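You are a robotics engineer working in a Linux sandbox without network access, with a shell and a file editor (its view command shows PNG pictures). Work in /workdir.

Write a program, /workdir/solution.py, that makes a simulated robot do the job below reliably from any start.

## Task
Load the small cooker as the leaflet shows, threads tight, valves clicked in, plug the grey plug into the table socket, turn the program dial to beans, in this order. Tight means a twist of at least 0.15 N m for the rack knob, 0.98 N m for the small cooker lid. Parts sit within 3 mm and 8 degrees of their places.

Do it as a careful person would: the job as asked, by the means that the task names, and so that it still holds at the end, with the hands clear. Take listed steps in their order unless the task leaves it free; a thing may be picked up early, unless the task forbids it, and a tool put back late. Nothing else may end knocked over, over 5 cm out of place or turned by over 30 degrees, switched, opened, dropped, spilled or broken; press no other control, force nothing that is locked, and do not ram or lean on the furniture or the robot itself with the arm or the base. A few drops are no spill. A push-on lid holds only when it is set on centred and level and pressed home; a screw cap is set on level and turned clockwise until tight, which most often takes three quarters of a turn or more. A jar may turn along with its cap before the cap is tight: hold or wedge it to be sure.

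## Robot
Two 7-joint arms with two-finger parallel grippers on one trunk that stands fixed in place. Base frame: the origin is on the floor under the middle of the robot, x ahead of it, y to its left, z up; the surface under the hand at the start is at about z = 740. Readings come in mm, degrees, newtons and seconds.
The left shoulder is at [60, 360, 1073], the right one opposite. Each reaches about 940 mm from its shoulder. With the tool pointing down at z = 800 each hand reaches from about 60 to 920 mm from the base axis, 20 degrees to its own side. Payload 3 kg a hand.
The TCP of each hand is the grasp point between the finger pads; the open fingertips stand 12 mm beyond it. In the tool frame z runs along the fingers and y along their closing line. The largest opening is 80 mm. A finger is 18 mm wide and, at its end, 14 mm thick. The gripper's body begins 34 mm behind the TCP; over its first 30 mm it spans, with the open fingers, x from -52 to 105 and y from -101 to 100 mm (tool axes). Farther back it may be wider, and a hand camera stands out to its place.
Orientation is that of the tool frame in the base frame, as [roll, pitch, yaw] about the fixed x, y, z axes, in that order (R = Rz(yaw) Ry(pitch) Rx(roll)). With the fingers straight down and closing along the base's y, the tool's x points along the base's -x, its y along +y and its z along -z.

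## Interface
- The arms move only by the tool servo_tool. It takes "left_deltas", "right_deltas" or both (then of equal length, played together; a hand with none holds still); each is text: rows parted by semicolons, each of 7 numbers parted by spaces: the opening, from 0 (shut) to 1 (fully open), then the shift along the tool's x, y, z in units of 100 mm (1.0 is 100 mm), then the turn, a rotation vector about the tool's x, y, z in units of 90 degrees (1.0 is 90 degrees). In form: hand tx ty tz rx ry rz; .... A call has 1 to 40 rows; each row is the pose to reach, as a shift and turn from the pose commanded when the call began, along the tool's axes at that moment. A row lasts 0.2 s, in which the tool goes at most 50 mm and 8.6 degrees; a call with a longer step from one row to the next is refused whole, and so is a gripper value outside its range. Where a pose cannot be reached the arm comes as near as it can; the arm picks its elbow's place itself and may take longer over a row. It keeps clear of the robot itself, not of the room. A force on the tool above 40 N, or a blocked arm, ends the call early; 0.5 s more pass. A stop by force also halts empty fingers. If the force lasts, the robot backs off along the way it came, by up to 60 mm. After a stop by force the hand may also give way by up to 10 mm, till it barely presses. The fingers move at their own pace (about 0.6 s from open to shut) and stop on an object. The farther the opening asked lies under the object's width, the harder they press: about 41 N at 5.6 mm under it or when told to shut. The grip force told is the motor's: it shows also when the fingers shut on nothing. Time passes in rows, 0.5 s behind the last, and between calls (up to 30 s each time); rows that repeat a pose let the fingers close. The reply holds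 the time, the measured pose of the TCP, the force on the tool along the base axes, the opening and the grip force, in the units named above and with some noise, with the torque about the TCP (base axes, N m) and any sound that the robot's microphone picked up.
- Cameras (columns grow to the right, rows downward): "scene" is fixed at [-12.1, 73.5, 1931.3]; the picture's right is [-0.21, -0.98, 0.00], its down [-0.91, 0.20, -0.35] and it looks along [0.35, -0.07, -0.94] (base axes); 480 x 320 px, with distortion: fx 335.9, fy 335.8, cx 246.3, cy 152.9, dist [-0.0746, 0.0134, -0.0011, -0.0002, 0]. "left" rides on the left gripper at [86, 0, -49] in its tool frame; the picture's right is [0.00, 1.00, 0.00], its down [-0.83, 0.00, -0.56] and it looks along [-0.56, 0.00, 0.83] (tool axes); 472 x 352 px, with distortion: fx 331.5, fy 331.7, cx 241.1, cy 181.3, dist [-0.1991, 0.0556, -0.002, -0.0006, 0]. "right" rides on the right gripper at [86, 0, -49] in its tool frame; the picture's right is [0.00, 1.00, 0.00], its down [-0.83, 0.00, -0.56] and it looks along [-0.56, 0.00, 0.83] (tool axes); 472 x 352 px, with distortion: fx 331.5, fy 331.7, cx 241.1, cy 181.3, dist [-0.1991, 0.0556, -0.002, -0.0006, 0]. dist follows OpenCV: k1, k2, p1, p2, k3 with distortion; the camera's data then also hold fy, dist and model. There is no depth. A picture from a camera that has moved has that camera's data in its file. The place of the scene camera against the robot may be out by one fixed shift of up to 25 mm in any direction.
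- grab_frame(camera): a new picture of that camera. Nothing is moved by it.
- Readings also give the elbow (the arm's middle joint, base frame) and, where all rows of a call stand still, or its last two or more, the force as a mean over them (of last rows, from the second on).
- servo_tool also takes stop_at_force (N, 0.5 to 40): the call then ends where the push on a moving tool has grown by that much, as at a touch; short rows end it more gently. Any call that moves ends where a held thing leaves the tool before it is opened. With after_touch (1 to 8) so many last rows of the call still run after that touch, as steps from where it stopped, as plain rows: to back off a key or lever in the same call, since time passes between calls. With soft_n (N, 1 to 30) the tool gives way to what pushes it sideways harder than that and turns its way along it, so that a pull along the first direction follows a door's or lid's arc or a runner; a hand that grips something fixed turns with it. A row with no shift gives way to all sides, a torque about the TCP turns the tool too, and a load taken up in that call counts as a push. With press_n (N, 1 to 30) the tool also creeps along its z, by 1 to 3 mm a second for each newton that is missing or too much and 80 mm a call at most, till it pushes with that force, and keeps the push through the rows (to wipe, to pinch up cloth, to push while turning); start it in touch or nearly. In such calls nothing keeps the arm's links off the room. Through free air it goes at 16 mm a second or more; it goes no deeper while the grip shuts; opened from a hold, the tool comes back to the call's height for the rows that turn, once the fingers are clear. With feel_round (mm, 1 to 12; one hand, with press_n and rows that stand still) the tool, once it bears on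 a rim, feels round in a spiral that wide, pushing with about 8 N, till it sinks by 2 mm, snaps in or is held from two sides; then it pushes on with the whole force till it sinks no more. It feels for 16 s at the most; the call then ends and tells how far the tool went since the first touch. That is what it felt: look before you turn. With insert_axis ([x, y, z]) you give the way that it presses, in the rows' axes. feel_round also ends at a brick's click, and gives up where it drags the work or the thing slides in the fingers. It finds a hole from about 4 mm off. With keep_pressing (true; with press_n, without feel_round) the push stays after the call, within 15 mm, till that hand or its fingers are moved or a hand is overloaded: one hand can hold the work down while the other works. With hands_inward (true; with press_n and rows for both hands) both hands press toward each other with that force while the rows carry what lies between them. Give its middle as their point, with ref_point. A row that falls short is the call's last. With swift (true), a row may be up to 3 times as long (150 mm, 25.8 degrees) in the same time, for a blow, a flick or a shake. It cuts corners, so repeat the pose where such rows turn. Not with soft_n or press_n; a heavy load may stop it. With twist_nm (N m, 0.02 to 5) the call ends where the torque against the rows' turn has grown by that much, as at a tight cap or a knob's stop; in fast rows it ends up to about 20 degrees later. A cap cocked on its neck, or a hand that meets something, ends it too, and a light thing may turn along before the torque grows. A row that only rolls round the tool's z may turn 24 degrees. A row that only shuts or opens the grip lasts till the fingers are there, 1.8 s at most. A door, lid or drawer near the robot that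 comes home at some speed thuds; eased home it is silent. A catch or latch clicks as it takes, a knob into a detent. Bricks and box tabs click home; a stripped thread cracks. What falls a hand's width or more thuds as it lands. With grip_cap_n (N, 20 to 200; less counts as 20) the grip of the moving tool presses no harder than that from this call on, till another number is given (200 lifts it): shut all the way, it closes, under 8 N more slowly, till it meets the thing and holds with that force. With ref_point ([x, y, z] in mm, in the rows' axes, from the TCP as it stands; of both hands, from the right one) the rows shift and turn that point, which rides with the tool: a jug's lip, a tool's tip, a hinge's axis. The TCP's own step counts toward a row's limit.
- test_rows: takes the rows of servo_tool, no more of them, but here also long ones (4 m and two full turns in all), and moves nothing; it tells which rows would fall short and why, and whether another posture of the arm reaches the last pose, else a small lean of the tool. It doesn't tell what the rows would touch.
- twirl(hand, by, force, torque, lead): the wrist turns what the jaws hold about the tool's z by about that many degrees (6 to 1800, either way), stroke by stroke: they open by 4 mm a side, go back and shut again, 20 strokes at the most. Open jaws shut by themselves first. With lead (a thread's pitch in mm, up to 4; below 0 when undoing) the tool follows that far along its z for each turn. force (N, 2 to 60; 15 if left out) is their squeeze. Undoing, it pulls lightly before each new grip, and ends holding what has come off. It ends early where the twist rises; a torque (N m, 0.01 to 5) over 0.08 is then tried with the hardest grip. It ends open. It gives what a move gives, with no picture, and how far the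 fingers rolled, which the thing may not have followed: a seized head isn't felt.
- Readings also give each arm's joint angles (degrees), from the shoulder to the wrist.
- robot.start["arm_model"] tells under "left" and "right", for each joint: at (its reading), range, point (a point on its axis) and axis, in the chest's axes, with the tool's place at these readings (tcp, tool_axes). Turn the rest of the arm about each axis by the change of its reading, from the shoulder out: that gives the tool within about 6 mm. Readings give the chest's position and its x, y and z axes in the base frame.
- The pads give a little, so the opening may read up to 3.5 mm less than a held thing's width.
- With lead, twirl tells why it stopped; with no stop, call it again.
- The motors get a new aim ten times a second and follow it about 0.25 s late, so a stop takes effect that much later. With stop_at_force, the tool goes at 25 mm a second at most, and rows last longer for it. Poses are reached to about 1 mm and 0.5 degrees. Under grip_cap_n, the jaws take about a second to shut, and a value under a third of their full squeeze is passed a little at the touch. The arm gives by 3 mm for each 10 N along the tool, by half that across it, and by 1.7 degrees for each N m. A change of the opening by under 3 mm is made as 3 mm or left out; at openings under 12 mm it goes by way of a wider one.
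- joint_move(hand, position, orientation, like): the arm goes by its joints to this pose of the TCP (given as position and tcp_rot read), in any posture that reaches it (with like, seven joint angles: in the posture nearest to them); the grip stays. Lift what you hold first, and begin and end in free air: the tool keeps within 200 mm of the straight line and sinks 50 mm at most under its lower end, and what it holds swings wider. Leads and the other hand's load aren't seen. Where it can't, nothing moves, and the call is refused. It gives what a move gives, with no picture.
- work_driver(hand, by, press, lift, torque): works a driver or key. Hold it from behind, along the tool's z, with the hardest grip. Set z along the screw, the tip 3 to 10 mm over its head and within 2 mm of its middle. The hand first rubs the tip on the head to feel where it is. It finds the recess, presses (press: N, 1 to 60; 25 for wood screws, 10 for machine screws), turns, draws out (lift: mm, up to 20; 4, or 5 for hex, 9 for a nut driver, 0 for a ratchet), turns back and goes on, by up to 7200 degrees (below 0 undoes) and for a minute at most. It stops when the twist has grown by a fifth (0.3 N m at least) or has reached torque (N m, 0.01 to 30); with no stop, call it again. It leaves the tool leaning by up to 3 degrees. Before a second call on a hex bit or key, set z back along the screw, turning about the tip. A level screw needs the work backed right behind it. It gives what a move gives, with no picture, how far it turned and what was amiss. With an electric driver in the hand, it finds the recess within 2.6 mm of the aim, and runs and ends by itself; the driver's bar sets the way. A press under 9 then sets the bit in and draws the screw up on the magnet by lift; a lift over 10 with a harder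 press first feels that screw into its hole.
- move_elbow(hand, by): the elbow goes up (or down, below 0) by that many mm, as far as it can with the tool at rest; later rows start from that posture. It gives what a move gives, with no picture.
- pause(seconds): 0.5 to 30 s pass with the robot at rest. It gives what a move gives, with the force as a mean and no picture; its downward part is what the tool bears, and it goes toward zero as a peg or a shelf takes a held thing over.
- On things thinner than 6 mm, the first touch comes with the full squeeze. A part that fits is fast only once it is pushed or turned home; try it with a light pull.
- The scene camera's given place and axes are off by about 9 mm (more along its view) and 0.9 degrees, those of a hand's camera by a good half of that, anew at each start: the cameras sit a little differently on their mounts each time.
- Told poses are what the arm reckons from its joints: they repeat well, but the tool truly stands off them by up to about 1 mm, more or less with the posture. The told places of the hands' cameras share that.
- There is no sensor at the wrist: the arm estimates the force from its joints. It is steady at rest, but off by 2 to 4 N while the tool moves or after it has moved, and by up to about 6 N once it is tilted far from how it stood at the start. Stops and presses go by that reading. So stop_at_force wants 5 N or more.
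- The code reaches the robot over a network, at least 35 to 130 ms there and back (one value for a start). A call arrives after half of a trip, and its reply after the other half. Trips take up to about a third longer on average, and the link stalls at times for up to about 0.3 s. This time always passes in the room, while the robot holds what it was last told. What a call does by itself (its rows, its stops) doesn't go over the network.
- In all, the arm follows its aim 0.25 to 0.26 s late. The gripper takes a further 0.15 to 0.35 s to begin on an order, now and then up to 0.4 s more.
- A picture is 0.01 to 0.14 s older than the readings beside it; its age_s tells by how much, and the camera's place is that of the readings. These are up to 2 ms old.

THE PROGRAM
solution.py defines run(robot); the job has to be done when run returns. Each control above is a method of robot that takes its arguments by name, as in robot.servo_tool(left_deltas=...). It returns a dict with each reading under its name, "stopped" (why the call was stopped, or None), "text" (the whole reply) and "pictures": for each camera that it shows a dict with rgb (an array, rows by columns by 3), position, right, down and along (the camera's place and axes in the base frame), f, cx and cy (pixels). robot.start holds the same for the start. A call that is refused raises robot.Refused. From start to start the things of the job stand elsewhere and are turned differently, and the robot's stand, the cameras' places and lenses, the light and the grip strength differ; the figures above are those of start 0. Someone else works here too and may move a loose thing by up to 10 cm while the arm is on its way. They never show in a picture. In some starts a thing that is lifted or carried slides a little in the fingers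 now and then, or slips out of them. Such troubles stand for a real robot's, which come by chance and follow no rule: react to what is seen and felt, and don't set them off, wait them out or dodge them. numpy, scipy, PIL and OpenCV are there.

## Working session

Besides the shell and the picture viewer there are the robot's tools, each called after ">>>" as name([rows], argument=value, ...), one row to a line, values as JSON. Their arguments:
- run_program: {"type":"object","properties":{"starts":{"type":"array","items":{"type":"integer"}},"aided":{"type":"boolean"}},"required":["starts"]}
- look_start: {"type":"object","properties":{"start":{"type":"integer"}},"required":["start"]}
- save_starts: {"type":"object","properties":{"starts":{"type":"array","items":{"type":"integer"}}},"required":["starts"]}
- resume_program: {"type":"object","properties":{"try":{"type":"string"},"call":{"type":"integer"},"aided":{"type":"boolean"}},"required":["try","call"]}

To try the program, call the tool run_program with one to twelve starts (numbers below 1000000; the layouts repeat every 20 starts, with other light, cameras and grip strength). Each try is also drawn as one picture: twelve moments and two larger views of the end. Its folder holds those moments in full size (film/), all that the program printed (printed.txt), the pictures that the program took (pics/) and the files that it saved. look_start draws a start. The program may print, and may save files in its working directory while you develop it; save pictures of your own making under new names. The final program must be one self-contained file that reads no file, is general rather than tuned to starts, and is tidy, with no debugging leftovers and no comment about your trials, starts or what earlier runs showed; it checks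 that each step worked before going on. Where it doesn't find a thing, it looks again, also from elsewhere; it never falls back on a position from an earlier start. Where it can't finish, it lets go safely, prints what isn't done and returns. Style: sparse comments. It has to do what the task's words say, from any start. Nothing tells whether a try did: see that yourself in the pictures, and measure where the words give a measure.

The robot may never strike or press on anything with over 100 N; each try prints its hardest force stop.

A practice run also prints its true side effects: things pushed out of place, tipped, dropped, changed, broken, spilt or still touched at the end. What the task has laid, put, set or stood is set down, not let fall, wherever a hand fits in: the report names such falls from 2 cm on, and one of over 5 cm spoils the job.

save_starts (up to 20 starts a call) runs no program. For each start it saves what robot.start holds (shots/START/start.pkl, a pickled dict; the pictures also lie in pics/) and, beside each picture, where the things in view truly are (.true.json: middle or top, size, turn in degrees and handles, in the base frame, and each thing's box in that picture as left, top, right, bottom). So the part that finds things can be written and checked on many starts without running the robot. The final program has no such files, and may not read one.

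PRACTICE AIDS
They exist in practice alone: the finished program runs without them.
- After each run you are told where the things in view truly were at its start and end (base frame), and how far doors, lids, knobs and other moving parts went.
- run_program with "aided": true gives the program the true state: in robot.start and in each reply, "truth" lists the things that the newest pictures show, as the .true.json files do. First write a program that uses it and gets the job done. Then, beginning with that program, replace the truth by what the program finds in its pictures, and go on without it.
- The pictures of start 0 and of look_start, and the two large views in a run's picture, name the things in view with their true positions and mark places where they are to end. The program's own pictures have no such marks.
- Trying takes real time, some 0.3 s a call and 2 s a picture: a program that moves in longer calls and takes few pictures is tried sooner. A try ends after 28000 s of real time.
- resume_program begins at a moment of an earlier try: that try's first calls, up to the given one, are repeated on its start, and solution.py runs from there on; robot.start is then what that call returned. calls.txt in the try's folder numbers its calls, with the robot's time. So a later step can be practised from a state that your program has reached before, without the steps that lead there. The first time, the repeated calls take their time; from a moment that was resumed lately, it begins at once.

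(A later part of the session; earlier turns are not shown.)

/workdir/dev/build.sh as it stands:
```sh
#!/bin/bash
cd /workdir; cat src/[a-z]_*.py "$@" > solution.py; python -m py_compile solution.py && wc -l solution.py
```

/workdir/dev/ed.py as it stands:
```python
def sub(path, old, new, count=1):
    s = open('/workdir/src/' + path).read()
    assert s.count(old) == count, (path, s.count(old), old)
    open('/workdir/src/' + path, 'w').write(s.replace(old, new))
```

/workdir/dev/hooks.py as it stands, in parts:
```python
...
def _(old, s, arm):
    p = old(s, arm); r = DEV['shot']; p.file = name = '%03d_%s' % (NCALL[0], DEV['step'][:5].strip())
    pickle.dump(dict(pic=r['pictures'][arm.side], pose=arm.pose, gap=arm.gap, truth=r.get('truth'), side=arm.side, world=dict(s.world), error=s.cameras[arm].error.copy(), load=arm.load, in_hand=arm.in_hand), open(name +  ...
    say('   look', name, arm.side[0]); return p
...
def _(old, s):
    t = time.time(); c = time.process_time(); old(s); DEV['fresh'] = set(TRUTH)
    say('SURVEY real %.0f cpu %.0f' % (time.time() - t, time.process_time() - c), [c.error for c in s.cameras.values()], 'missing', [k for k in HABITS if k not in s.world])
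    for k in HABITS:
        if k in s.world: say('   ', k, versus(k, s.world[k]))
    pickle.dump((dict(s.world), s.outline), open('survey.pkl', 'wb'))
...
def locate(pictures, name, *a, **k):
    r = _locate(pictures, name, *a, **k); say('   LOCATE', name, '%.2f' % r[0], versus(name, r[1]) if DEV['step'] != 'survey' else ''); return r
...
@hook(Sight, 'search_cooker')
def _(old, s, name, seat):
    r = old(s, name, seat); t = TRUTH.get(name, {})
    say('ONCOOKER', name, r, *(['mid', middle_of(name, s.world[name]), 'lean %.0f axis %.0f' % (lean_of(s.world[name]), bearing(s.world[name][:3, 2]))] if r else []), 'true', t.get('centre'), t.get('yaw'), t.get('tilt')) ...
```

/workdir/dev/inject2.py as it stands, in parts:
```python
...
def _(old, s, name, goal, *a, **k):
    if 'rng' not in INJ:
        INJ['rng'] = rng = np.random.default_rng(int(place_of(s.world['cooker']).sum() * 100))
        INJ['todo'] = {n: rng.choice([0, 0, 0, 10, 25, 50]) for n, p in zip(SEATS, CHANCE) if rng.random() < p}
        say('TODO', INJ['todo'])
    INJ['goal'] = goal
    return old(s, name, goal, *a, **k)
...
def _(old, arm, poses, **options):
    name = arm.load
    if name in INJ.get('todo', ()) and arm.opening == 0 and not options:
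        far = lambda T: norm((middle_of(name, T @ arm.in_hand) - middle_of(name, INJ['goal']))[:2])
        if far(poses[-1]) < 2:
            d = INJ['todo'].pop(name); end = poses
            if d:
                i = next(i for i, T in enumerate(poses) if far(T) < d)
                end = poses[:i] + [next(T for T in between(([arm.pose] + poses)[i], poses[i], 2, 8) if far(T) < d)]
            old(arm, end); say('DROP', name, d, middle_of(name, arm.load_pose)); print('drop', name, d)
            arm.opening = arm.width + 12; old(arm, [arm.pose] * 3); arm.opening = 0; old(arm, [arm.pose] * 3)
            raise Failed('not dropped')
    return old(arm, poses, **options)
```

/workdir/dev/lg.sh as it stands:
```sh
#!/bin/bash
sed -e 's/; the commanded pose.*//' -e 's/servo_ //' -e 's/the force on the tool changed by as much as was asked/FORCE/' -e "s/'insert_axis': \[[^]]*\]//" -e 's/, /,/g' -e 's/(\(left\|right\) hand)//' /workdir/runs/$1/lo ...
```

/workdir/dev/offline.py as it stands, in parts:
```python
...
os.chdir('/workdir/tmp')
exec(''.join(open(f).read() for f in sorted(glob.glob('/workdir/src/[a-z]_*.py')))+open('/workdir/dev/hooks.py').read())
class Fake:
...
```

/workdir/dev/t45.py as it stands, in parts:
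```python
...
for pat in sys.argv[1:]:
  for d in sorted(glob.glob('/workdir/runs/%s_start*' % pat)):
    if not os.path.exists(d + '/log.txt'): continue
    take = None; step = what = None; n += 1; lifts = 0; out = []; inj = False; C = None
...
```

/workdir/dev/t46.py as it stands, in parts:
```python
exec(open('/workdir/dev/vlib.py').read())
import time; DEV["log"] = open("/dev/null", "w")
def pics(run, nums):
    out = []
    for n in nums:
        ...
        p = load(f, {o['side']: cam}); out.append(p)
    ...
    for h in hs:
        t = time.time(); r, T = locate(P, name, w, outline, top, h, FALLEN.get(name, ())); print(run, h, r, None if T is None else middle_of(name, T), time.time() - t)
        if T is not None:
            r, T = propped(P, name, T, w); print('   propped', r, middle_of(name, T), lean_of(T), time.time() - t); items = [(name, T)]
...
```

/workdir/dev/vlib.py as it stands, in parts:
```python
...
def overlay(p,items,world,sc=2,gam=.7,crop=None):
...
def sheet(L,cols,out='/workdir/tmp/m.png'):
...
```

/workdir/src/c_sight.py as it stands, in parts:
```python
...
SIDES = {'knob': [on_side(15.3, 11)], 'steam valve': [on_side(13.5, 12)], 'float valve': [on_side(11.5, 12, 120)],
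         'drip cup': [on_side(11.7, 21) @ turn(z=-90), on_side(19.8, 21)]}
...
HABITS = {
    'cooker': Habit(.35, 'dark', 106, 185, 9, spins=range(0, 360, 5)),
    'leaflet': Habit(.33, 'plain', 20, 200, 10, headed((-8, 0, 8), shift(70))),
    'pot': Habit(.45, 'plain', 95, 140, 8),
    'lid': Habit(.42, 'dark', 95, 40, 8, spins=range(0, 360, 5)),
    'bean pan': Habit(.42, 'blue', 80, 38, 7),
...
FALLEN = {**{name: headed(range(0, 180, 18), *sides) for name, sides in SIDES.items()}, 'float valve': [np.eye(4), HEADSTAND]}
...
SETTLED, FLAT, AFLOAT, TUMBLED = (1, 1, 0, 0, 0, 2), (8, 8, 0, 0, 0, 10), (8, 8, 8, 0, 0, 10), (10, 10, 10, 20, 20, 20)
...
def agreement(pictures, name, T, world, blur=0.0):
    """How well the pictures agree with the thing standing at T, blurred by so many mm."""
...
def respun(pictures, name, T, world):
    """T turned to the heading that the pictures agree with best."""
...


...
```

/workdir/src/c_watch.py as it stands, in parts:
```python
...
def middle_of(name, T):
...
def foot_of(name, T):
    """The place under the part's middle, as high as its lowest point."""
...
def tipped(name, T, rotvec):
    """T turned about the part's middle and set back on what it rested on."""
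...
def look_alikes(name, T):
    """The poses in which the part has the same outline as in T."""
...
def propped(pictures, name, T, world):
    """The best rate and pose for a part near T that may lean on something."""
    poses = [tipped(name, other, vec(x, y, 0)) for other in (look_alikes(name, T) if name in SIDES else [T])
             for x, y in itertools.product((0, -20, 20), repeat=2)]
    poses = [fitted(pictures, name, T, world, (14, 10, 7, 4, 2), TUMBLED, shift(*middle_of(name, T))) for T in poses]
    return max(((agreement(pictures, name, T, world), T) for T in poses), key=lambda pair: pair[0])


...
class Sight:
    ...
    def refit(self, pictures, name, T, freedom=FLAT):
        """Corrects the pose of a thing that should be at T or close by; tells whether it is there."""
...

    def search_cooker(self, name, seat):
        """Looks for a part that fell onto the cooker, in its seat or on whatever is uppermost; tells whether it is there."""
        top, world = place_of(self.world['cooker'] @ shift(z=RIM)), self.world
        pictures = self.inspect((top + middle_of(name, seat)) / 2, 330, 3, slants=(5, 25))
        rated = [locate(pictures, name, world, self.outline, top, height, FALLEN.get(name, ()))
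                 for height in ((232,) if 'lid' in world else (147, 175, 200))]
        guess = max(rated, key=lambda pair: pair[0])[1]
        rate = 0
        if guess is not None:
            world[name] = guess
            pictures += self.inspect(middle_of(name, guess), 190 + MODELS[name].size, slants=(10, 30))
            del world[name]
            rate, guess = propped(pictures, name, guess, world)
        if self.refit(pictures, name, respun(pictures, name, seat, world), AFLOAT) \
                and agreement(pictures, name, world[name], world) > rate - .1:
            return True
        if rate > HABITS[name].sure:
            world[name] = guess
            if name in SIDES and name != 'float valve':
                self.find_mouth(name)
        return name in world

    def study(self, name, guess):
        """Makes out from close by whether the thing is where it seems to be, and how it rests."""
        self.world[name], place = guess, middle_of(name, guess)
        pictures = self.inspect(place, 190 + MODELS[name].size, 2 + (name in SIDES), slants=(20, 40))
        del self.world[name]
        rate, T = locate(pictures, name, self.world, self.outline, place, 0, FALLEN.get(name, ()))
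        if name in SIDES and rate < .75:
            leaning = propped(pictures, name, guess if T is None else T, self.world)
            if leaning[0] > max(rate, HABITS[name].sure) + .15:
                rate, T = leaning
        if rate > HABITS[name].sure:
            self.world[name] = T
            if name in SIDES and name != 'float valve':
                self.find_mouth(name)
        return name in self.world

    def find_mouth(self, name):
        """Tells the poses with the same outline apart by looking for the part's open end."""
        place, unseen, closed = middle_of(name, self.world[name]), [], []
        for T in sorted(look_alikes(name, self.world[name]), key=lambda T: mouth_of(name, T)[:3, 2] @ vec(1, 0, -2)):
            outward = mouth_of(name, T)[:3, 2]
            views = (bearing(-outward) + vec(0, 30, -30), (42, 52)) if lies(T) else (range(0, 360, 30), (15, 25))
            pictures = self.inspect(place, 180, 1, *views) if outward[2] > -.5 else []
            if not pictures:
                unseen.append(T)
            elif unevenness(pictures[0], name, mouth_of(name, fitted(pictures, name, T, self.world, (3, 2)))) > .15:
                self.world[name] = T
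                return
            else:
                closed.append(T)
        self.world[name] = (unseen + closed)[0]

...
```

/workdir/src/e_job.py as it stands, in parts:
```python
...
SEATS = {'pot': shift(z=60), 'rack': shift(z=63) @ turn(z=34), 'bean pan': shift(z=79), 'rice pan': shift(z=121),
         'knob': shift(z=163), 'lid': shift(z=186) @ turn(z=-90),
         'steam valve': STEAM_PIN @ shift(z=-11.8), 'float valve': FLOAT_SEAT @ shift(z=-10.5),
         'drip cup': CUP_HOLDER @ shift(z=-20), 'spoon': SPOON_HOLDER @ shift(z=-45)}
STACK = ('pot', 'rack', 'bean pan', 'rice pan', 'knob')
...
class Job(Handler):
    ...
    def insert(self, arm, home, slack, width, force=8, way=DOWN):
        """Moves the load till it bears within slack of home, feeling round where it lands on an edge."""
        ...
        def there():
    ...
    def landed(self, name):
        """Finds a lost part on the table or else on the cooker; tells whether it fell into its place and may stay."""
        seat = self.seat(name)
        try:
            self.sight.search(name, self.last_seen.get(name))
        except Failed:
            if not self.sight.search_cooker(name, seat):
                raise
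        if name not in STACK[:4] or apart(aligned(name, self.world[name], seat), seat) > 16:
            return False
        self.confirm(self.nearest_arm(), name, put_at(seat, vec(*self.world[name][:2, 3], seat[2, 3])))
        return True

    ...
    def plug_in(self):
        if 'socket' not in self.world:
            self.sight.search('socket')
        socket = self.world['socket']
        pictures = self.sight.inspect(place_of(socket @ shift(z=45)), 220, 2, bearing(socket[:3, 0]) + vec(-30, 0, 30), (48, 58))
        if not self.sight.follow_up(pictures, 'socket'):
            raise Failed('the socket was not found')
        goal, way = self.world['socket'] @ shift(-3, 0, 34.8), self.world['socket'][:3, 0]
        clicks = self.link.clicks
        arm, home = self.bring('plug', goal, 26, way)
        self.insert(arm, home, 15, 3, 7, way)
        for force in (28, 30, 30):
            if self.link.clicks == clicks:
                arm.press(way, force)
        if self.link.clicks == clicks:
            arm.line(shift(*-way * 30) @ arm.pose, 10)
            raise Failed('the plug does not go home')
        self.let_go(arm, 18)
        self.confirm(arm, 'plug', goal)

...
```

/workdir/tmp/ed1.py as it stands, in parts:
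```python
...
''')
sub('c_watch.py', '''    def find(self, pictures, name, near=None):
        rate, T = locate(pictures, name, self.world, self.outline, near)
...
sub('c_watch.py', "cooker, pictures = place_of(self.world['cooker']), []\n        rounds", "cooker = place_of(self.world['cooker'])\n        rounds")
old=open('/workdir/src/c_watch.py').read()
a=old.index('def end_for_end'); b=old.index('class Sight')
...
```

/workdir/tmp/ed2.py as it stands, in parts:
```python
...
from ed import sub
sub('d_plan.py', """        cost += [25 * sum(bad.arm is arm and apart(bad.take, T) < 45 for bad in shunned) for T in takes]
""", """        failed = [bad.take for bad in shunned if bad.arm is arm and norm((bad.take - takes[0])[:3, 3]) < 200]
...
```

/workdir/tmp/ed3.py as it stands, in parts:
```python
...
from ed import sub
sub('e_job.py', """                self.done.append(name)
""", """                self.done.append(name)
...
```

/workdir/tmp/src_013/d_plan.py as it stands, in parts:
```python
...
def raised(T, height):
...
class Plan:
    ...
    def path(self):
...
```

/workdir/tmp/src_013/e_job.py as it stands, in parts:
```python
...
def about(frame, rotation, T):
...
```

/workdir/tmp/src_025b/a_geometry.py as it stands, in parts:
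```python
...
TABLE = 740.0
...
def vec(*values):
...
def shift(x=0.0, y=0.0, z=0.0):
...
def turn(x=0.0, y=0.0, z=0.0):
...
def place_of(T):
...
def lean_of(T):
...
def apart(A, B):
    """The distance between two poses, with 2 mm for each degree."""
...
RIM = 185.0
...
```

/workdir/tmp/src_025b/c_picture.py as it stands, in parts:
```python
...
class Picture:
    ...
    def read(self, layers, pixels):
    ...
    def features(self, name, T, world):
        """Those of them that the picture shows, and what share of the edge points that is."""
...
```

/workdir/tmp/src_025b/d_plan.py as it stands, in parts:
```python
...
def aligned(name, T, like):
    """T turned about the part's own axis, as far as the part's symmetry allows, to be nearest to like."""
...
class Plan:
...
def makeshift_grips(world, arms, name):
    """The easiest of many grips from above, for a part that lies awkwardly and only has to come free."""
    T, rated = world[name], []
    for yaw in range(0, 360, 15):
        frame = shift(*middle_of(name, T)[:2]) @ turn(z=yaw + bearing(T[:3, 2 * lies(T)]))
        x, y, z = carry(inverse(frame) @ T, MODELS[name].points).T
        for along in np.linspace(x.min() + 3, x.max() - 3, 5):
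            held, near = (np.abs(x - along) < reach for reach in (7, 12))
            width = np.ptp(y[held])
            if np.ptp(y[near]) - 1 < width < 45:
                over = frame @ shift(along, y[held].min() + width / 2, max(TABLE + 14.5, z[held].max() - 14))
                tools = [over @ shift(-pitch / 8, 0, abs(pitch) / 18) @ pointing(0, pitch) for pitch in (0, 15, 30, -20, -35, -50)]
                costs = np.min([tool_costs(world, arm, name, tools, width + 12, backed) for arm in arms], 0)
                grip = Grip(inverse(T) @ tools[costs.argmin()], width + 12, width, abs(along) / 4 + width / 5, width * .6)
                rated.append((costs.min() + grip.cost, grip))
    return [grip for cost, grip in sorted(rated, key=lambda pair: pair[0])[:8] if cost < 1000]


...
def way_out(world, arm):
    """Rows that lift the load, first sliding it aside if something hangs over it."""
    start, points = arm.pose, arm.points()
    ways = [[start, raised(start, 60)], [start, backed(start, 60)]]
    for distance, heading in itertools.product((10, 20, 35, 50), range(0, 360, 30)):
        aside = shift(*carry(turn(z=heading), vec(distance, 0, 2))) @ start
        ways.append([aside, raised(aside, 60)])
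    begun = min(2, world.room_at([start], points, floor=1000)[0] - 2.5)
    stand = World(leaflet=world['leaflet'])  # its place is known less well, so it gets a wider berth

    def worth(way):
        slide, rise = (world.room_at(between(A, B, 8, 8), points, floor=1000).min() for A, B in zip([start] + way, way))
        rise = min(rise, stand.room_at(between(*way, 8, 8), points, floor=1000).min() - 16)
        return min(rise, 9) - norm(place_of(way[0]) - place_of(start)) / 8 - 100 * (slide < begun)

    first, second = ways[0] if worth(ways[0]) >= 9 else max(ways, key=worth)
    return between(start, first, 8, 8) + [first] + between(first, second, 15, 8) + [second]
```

View /workdir/tmp/m.png

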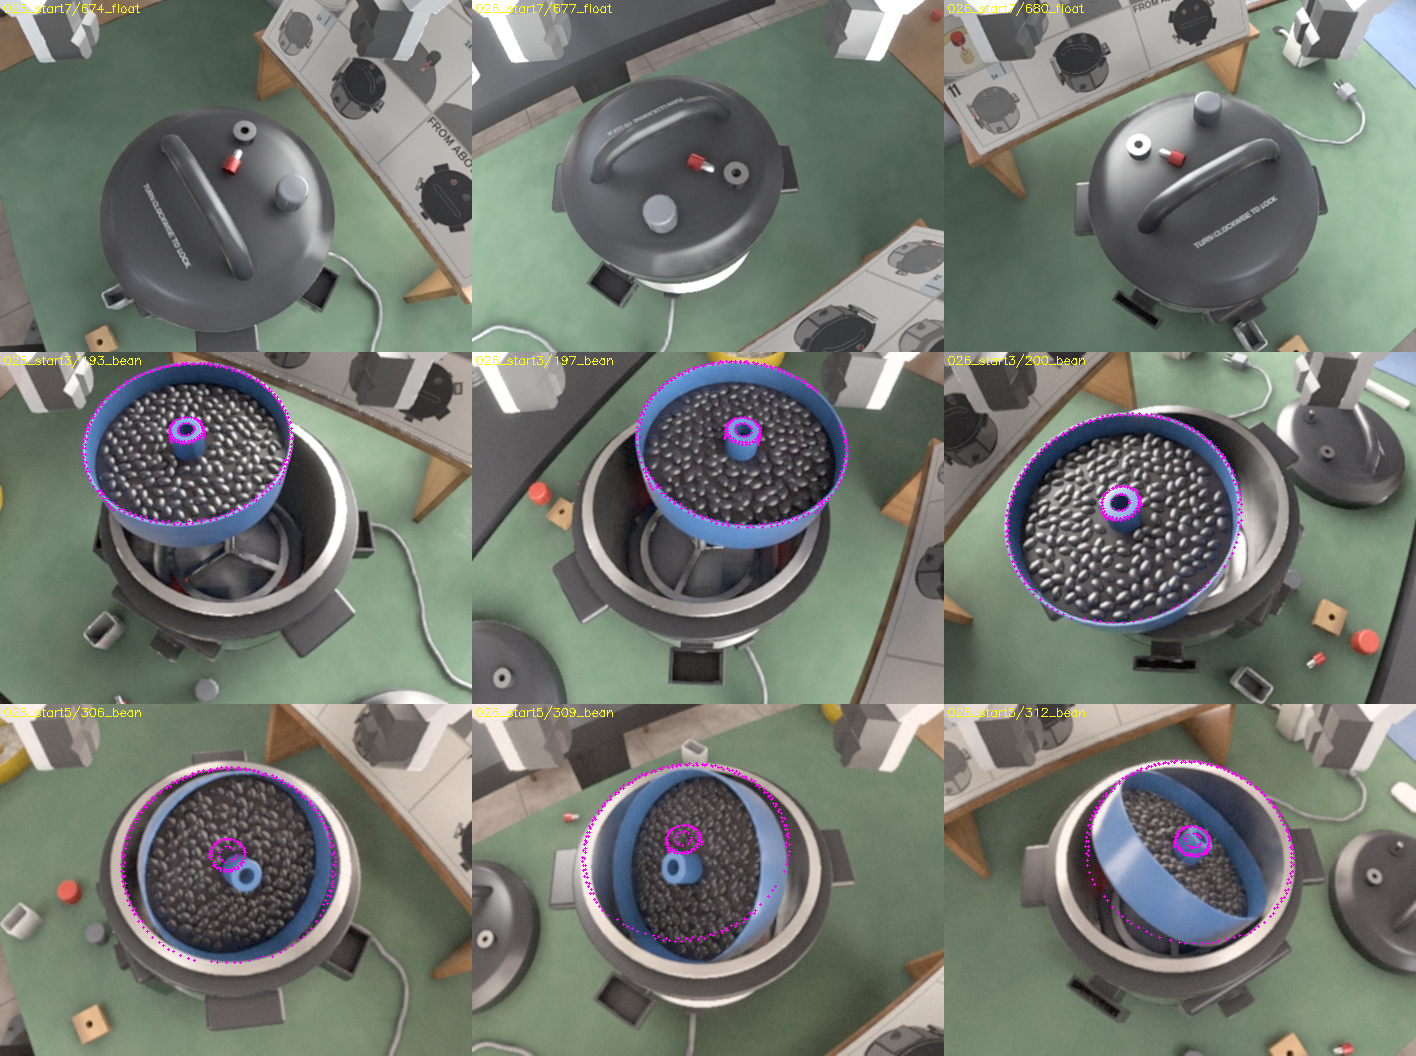

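```bash
cd /workdir; cat > /tmp/e3.py <<'EOF'
import sys; sys.path.insert(0, '/workdir/dev')
from ed import sub
sub('c_watch.py', '''    poses = [tipped(name, other, vec(x, y, 0)) for other in (look_alikes(name, T) if name in SIDES else [T])
             for x, y in itertools.product((0, -20, 20), repeat=2)]
''', '''    tilts = [vec(x, y, 0) for x, y in itertools.product((0, -20, 20), repeat=2)]
    if name in SIDES:
        poses = [tipped(name, other, tilt) for other in look_alikes(name, T) for tilt in tilts]
    else:
        poses = [about(shift(*middle_of(name, T)), turn(*tilt * k), T) for tilt in tilts for k in (1, 2)]
''')
sub('c_watch.py', "def search_cooker(self, name, seat):", "def search_cooker(self, name, seat, heights):")
sub('c_watch.py', '''FALLEN.get(name, ()))
                 for height in ((232,) if 'lid' in world else (147, 175, 200))]''', '''FALLEN.get(name, ())) for height in heights]''')
sub('c_watch.py', "in its seat or on whatever is uppermost; tells", "into its seat or to one of the heights; tells")
sub('e_job.py', "self.sight.search_cooker(name, seat):", "self.sight.search_cooker(name, seat, (233,) if 'lid' in self.done else (147, 175, 200)):")
sub('e_job.py', "if name not in STACK[:4] or apart(", "if name not in (*STACK[:4], 'drip cup') or apart(")
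sub('d_plan.py', '''    """Rows that lift the load, first sliding it aside if something hangs over it."""''', '''    """Rows that lift the load, first sliding it aside if something hangs over it on the table."""''')
sub('d_plan.py', "first, second = ways[0] if worth(ways[0]) >= 9 else max(ways, key=worth)", "on_table = foot_of(arm.load, arm.load_pose)[2] < TABLE + 30\n    first, second = max(ways, key=worth) if on_table and worth(ways[0]) < 9 else ways[0]")
EOF
python /tmp/e3.py; sed -i 's/def _(old, s, name, seat):\n    r = old(s, name, seat)/XX/' dev/hooks.py; python - <<'EOF'
s=open('/workdir/dev/hooks.py').read()
s=s.replace("def _(old, s, name, seat):\n    r = old(s, name, seat)","def _(old, s, name, seat, h):\n    r = old(s, name, seat, h)")
open('/workdir/dev/hooks.py','w').write(s)
EOF
sed -i 's/(232,))/(232, 233, 234, 236))/' dev/t46.py; export OMP_NUM_THREADS=1 OPENBLAS_NUM_THREADS=1; python dev/t46.py
```

```text
026_start7 232 0 None 0.010647058486938477
026_start7 233 0.6694061755783564 [620.6   -3.86 979.52] 0.512455940246582
   propped 0.6923917177074872 [620.78  -4.07 979.3 ] 86.81294396314678 1.3696823120117188
026_start7 234 0.6810889758549724 [621.39  -4.21 980.52] 0.3509061336517334
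   propped 0.689784288805345 [620.81  -4.09 978.95] 89.54980557174703 1.2466762065887451
026_start7 236 0.48182397770362645 [622.19  -4.17 982.52] 0.34365344047546387
   propped 0.686861365421499 [620.99  -4.55 977.98] 93.65967967354604 1.208472728729248
026_start3 147 0 None 0.008823633193969727
026_start3 175 0 None 0.49157261848449707
026_start3 200 0.7825074774358982 [501.74 -79.37 964.66] 0.20855188369750977
   propped 0.7609689479576232 [501.6  -79.42 964.87] 0.9219948878357126 1.7778170108795166
026_start5 147 0.19590385065261845 [637.04 -34.12 911.66] 0.47213149070739746
   propped 0.7751551978050101 [638.88 -38.71 924.69] 44.504172943931266 2.098426342010498
026_start5 175 0.19785216267917147 [630.69 -32.23 939.66] 0.15871191024780273
   propped 0.3624963512967687 [632.72 -34.64 936.27] 45.992878209179324 1.894416332244873
026_start5 200 0 None 0.009626388549804688
```

```bash
cd /workdir; python - <<'EOF'
import sys, re; sys.path.insert(0, '/workdir/dev')
from ed import sub
s = open('/workdir/src/c_watch.py').read()
a = s.index('    def search_cooker'); b = s.index('    def study(')
s = s[:a] + '''    def search_cooker(self, name, seat, heights):
        """Looks for a part that fell onto the cooker, into its seat or to one of the heights; tells whether it is there."""
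        top, world = place_of(self.world['cooker'] @ shift(z=RIM)), self.world
        pictures = self.inspect((top + middle_of(name, seat)) / 2, 330, 3, slants=(5, 25))
        guesses = [locate(pictures, name, world, self.outline, top, height, FALLEN.get(name, ()))[1] for height in heights]
        rate, T = max((propped(pictures, name, T, world) for T in guesses + [raised(seat, 30)] if T is not None),
                      key=lambda pair: pair[0])
        seated = self.refit(pictures, name, respun(pictures, name, seat, world), AFLOAT)
        if rate > (agreement(pictures, name, world[name], world) if seated else HABITS[name].sure) + .1:
            world[name] = T
            self.find_mouth(name)
        return name in world

''' + s[b:]
open('/workdir/src/c_watch.py', 'w').write(s)
sub('c_watch.py', """            if name in SIDES and name != 'float valve':
                self.find_mouth(name)
""", """            self.find_mouth(name)
""")
sub('c_watch.py', """        place, unseen, closed = middle_of(name, self.world[name]), [], []
""", """        if name not in ('knob', 'steam valve', 'drip cup'):
            return
        place, unseen, closed = middle_of(name, self.world[name]), [], []
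""")
sub('e_job.py', "(233,) if 'lid'", "(234,) if 'lid'")
sub('d_plan.py', "max(TABLE + 14.5, z[held].max() - 14)", "max(foot_of(name, T)[2] + 14.5, z[held].max() - 14)")
EOF
sed -i 's/arm.opening = arm.width + 12;/arm.opening = arm.width + (40 if name == "pot" else 12);/; s/^CHANCE.*/CHANCE = (.25, .15, .25, .3, .4, .4, .7, .7, .8, .8)/; s/rng.choice(\[0, 0, 0, 10, 25, 50\])/int(rng.choice([0, 0, 0, 5, 15, 30, 60]))/' dev/inject2.py
cat > dev/t47.py <<'EOF'
__name__ = 'x'
exec(open('/workdir/dev/t46.py').read())
class S(Sight):
    def __init__(s, P, w, o): s.P, s.world, s.outline = P, w, o
    def inspect(s, *a, **k): return list(s.P)
    def find_mouth(s, name): pass
for d in sorted(glob.glob('/workdir/runs/%s_start*' % sys.argv[1])):
    looks = []; seen = set(); skip = False
    for l in open(d + '/log.txt'):
        if l.startswith('FAILURE') and 'not found' in l: looks = []
        if l.startswith('   look'): looks.append(int(l.split()[1].split('_')[0]))
        if l.startswith('ONCOOKER'):
            name = re.match('ONCOOKER (.*) (True|False)', l).group(1) if (re := __import__('re')) else 0
            if name in seen: continue
            seen.add(name); P, w, o = pics(d.split('/')[-1], looks[:3]); w.pop(name, None); s = S(P, w, o); t = time.time()
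            seat = w['lid' if 'valve' in name else 'cooker'] @ SEATS[name]
            r = s.search_cooker(name, seat, (234,) if w['lid'][2, 3] > 900 and name != 'lid' else (147, 175, 200)) if 'lid' in w else s.search_cooker(name, seat, (147, 175, 200))
            print(d[-11:], name, r, *([middle_of(name, w[name]), '%.0f' % lean_of(w[name]), '%.2f' % agreement(P, name, w[name], w), '%.0f' % apart(aligned(name, w[name], seat), seat)] if r else []), l[l.index('true'):].strip(), '%.0fs' % (time.time() - t))
EOF
export OMP_NUM_THREADS=1 OPENBLAS_NUM_THREADS=1; python dev/t47.py 026
```

```text
/026_start1 bean pan True [539.8  -28.42 843.75] 0 0.76 4 true [540.0, -28.0, 840.0] 147.0 0 2s
/026_start1 knob True [540.01 -28.13 919.46] 0 0.75 6 true [540.0, -28.0, 920.0] 26.0 0 4s
/026_start1 lid True [539.83 -23.99 971.57] 0 0.77 70 true [540.0, -24.0, 972.0] -54.0 0 13s
/026_start1 drip cup True [ 602.88 -141.72  876.34] 0 0.73 2 true [603.0, -142.0, 876.0] 28.0 0 8s
/026_start2 rack True [590.41 -72.85 865.01] 0 0.66 3 true [590.0, -73.0, 859.0] 154.0 0 5s
/026_start2 steam valve True [ 600.67 -125.8   983.96] 91 0.80 296 true [600.0, -126.0, 984.0] -92.0 90 3s
/026_start3 bean pan True [501.6  -79.42 964.87] 1 0.76 132 true [503.0, -79.0, 961.0] 63.0 0 4s
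/026_start4 rice pan True [541.46 -23.06 885.72] 0 0.69 1 true [541.0, -24.0, 882.0] 94.0 0 2s
/026_start4 lid True [540.55 -23.67 971.68] 0 0.76 72 true [540.0, -24.0, 972.0] -54.0 0 12s
/026_start4 spoon False true [476.0, 80.0, 955.0] 27.0 4 3s
/026_start5 rack True [639.38 -21.05 864.44] 0 0.62 3 true [640.0, -22.0, 859.0] 34.0 0 6s
/026_start5 bean pan True [638.88 -38.71 924.69] 45 0.78 177 true [640.0, -36.0, 922.0] 143.0 44 6sTraceback (most recent call last):
  File "/workdir/dev/t47.py", line 16, in <module>
    seat = w['lid' if 'valve' in name else 'cooker'] @ SEATS[name]
           ~^^^^^^^^^^^^^^^^^^^^^^^^^^^^^^^^^^^^^^^^
KeyError: 'cooker'
```

```bash
cd /workdir; python - <<'EOF'
import sys, re; sys.path.insert(0, '/workdir/dev')
from ed import sub
sub('c_watch.py', """        rate, T = max((propped(pictures, name, T, world) for T in guesses + [raised(seat, 30)] if T is not None),
                      key=lambda pair: pair[0])
""", """        guesses += [raised(seat, 20), raised(seat, 45)]
        rate, T = max((propped(pictures, name, T, world) for T in guesses if T is not None), key=lambda pair: pair[0])
""")
EOF
sed -i "s/if name in seen: continue/if name in seen or name == 'pot': continue/" dev/t47.py
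export OMP_NUM_THREADS=1 OPENBLAS_NUM_THREADS=1; python dev/t47.py 026 | grep "spoon\|float\|start7"
```

```text
/026_start4 spoon False true [476.0, 80.0, 955.0] 27.0 4 5s
/026_start7 rice pan True [590.34 -23.06 885.91] 0 0.71 1 true [591.0, -24.0, 882.0] -97.0 0 4s
/026_start7 lid True [589.57 -23.06 971.85] 0 0.77 72 true [590.0, -24.0, 972.0] -54.0 0 15s
/026_start7 float valve True [620.81  -4.09 978.95] 90 0.69 342 true [621.0, -4.0, 978.0] 125.0 91 3s
```

```bash
cd /workdir; dev/lg.sh 026_start4 200 | grep -a -B9 -m1 "ONCOOKER spoon" | grep -a look; cat > /tmp/t.py <<'EOF'
__name__ = 'x'
exec(open('/workdir/dev/t46.py').read())
nums=[int(a) for a in sys.argv[1:]]
P,w,o=pics('026_start4',nums); w.pop('spoon',None); seat=w['cooker']@SEATS['spoon']
r,T=propped(P,'spoon',raised(seat,45),w); print(r,middle_of('spoon',T),lean_of(T),[ (round(agreement([p],'spoon',T,w),2),round(p.features('spoon',T,w)[2],2)) for p in P])
sheet([overlay(p,[('spoon',T)],w,1) for p in P],3)
EOF
export OMP_NUM_THREADS=1; python /tmp/t.py $(dev/lg.sh 026_start4 200 | grep -a -B12 -m1 "ONCOOKER spoon" | grep -a look | tail -3 | sed 's/.*look \([0-9]*\)_.*/\1/')
```

```text
   look 841_spoon r
   look 844_spoon r
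0.5600442979526331 [476.86  79.34 970.92] 3.3050858839356114 [(np.float64(0.56), np.float64(0.95)), (0.0, 0), (0.0, np.float64(0.07))]
```

View /workdir/tmp/m.png

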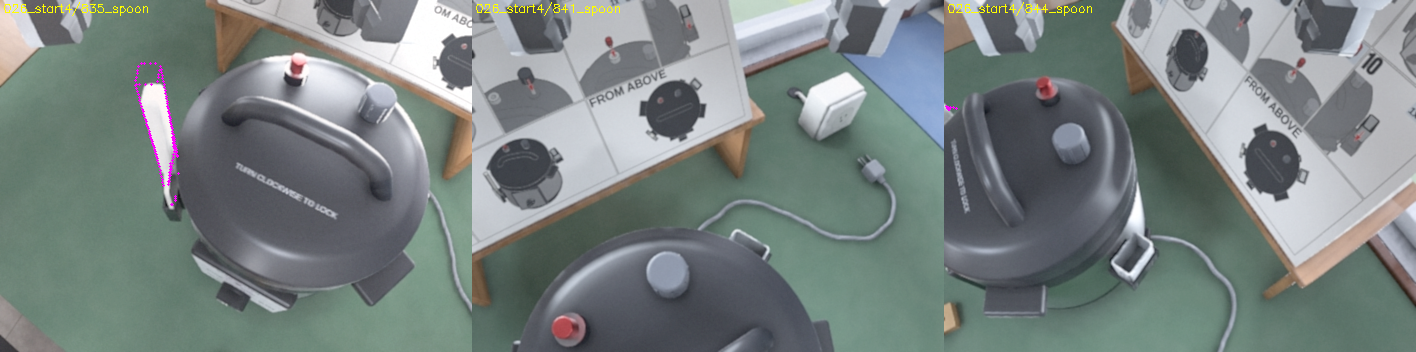

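```bash
cd /workdir; dev/lg.sh 026_start4 200 | grep -a -B24 -m1 "ONCOOKER spoon"
```

```text
#819 t1598 r  p[399.8,-600.3,1149.4] r[179.8,-0.1,145.1] F[1.0,-2.0,0.9] M[0.22,0.04,-0.05] gap 80.0 q[-41,-26,5,133,2,73,-2] 
#821 t1602 l  p[646.1,209.3,918.3] r[-179.9,5.6,179.8] F[-1.3,-0.6,1.4] M[0.21,-0.29,-0.06] gap 79.6 q[-102,-45,110,115,54,53,-19] 
#822 t1603 l  p[647.6,210.8,917.1] r[-179.8,6.4,-179.6] F[-2.2,0.3,1.5] M[0.04,-0.41,-0.01] gap 79.6 q[-102,-46,110,116,55,52,-19] 
   look 823_spoon l
#825 t1606 l  p[690.5,285.3,918.7] r[-179.9,5.6,119.7] F[-2.2,-2.0,1.6] M[0.29,-0.28,-0.07] gap 79.6 q[-123,-40,122,107,48,56,-84] 
   look 826_spoon l
   LOCATE spoon 0.00 
STUDY spoon False true [476.0,80.0,955.0] 27.0 4
FAILURE the spoon was not found
#828 t1610 l  p[477.2,89.7,1153.4] r[-180.0,-8.8,120.2] F[-1.6,-0.6,0.8] M[0.2,-0.45,-0.09] gap 79.6 q[-52,-33,72,111,24,87,-48] 
   look 829_spoon l
#831 t1614 l  p[561.9,67.4,1155.2] r[-180.0,-9.0,30.0] F[0.0,1.2,1.3] M[-0.11,-0.18,-0.01] gap 79.6 q[-65,-7,95,106,-1,68,-120] 
   look 832_spoon l
#834 t1620 l  p[454.1,4.6,1153.6] r[179.9,-9.0,-150.0] F[0.0,1.8,2.4] M[-0.12,-0.25,-0.08] gap 79.6 q[-60,-47,73,106,50,98,37] 
   look 835_spoon l
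   LOCATE spoon 0.40 at [671.4 -36.6 978.7] err [ 185.1 -200.9   23.7] yaw -97.0/0 tilt 90.0/4
#837 t1626 l  p[400.4,600.9,1149.9] r[180.0,0.0,-145.1] F[-0.3,0.4,0.7] M[0.09,-0.26,0.04] gap 79.6 q[-72,-30,30,133,15,75,-14] 
#839 t1630 r  p[614.2,-93.4,1161.0] r[179.9,-4.2,150.1] F[0.5,0.3,2.3] M[-0.04,-0.01,-0.04] gap 80.0 q[-15,15,46,90,-7,81,61] 
#840 t1632 r  p[613.5,-93.0,1162.0] r[-179.9,-3.7,149.5] F[0.0,-0.2,0.8] M[-0.02,-0.05,-0.01] gap 80.0 q[-15,15,46,90,-8,81,62] 
   look 841_spoon r
#843 t1636 r  p[633.8,-168.7,1162.0] r[179.9,-4.0,-119.7] F[-0.7,-0.7,2.8] M[0.05,-0.11,-0.06] gap 80.0 q[-31,17,59,91,-17,83,-31] 
   look 844_spoon r
   PROPPED 0.07 lean 102
   REFIT spoon False rate 0.07 share 0.91 moved [0. 0. 0.] at [476.7  95.2 824.6] err [  0.7  15.2 -45.4] yaw 117.9/27 tilt 0.0/4
ONCOOKER spoon False true [476.0,80.0,955.0] 27.0 4
```

```bash
cd /workdir; export OMP_NUM_THREADS=1; python /tmp/t.py 829 832 835
```

```text
0.34905901956662755 [473.77  85.74 953.3 ] 8.828688936405772 [(np.float64(0.39), np.float64(1.0)), (np.float64(0.21), np.float64(1.0)), (np.float64(0.45), np.float64(1.0))]
```

View /workdir/tmp/m.png

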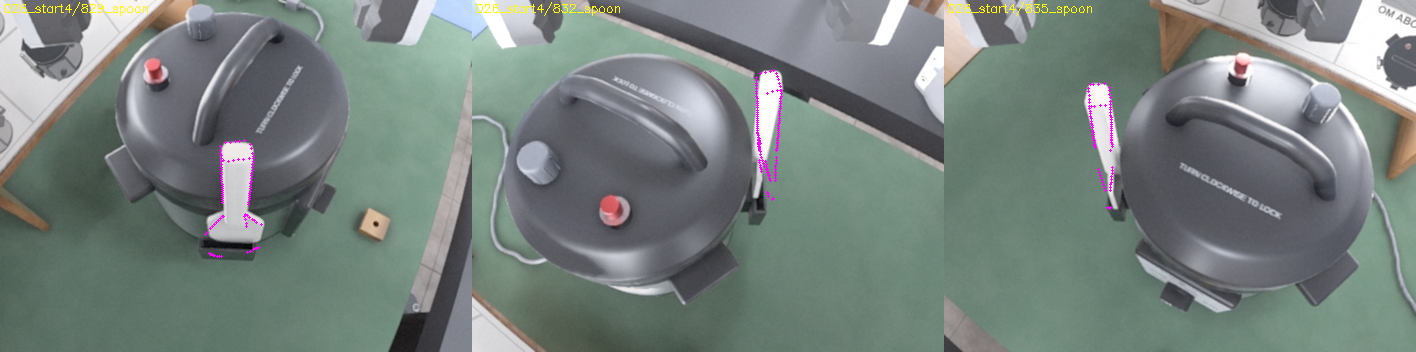

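```bash
cd /workdir; dev/build.sh dev/hooks.py dev/inject2.py
```

```text
2306 solution.py
```

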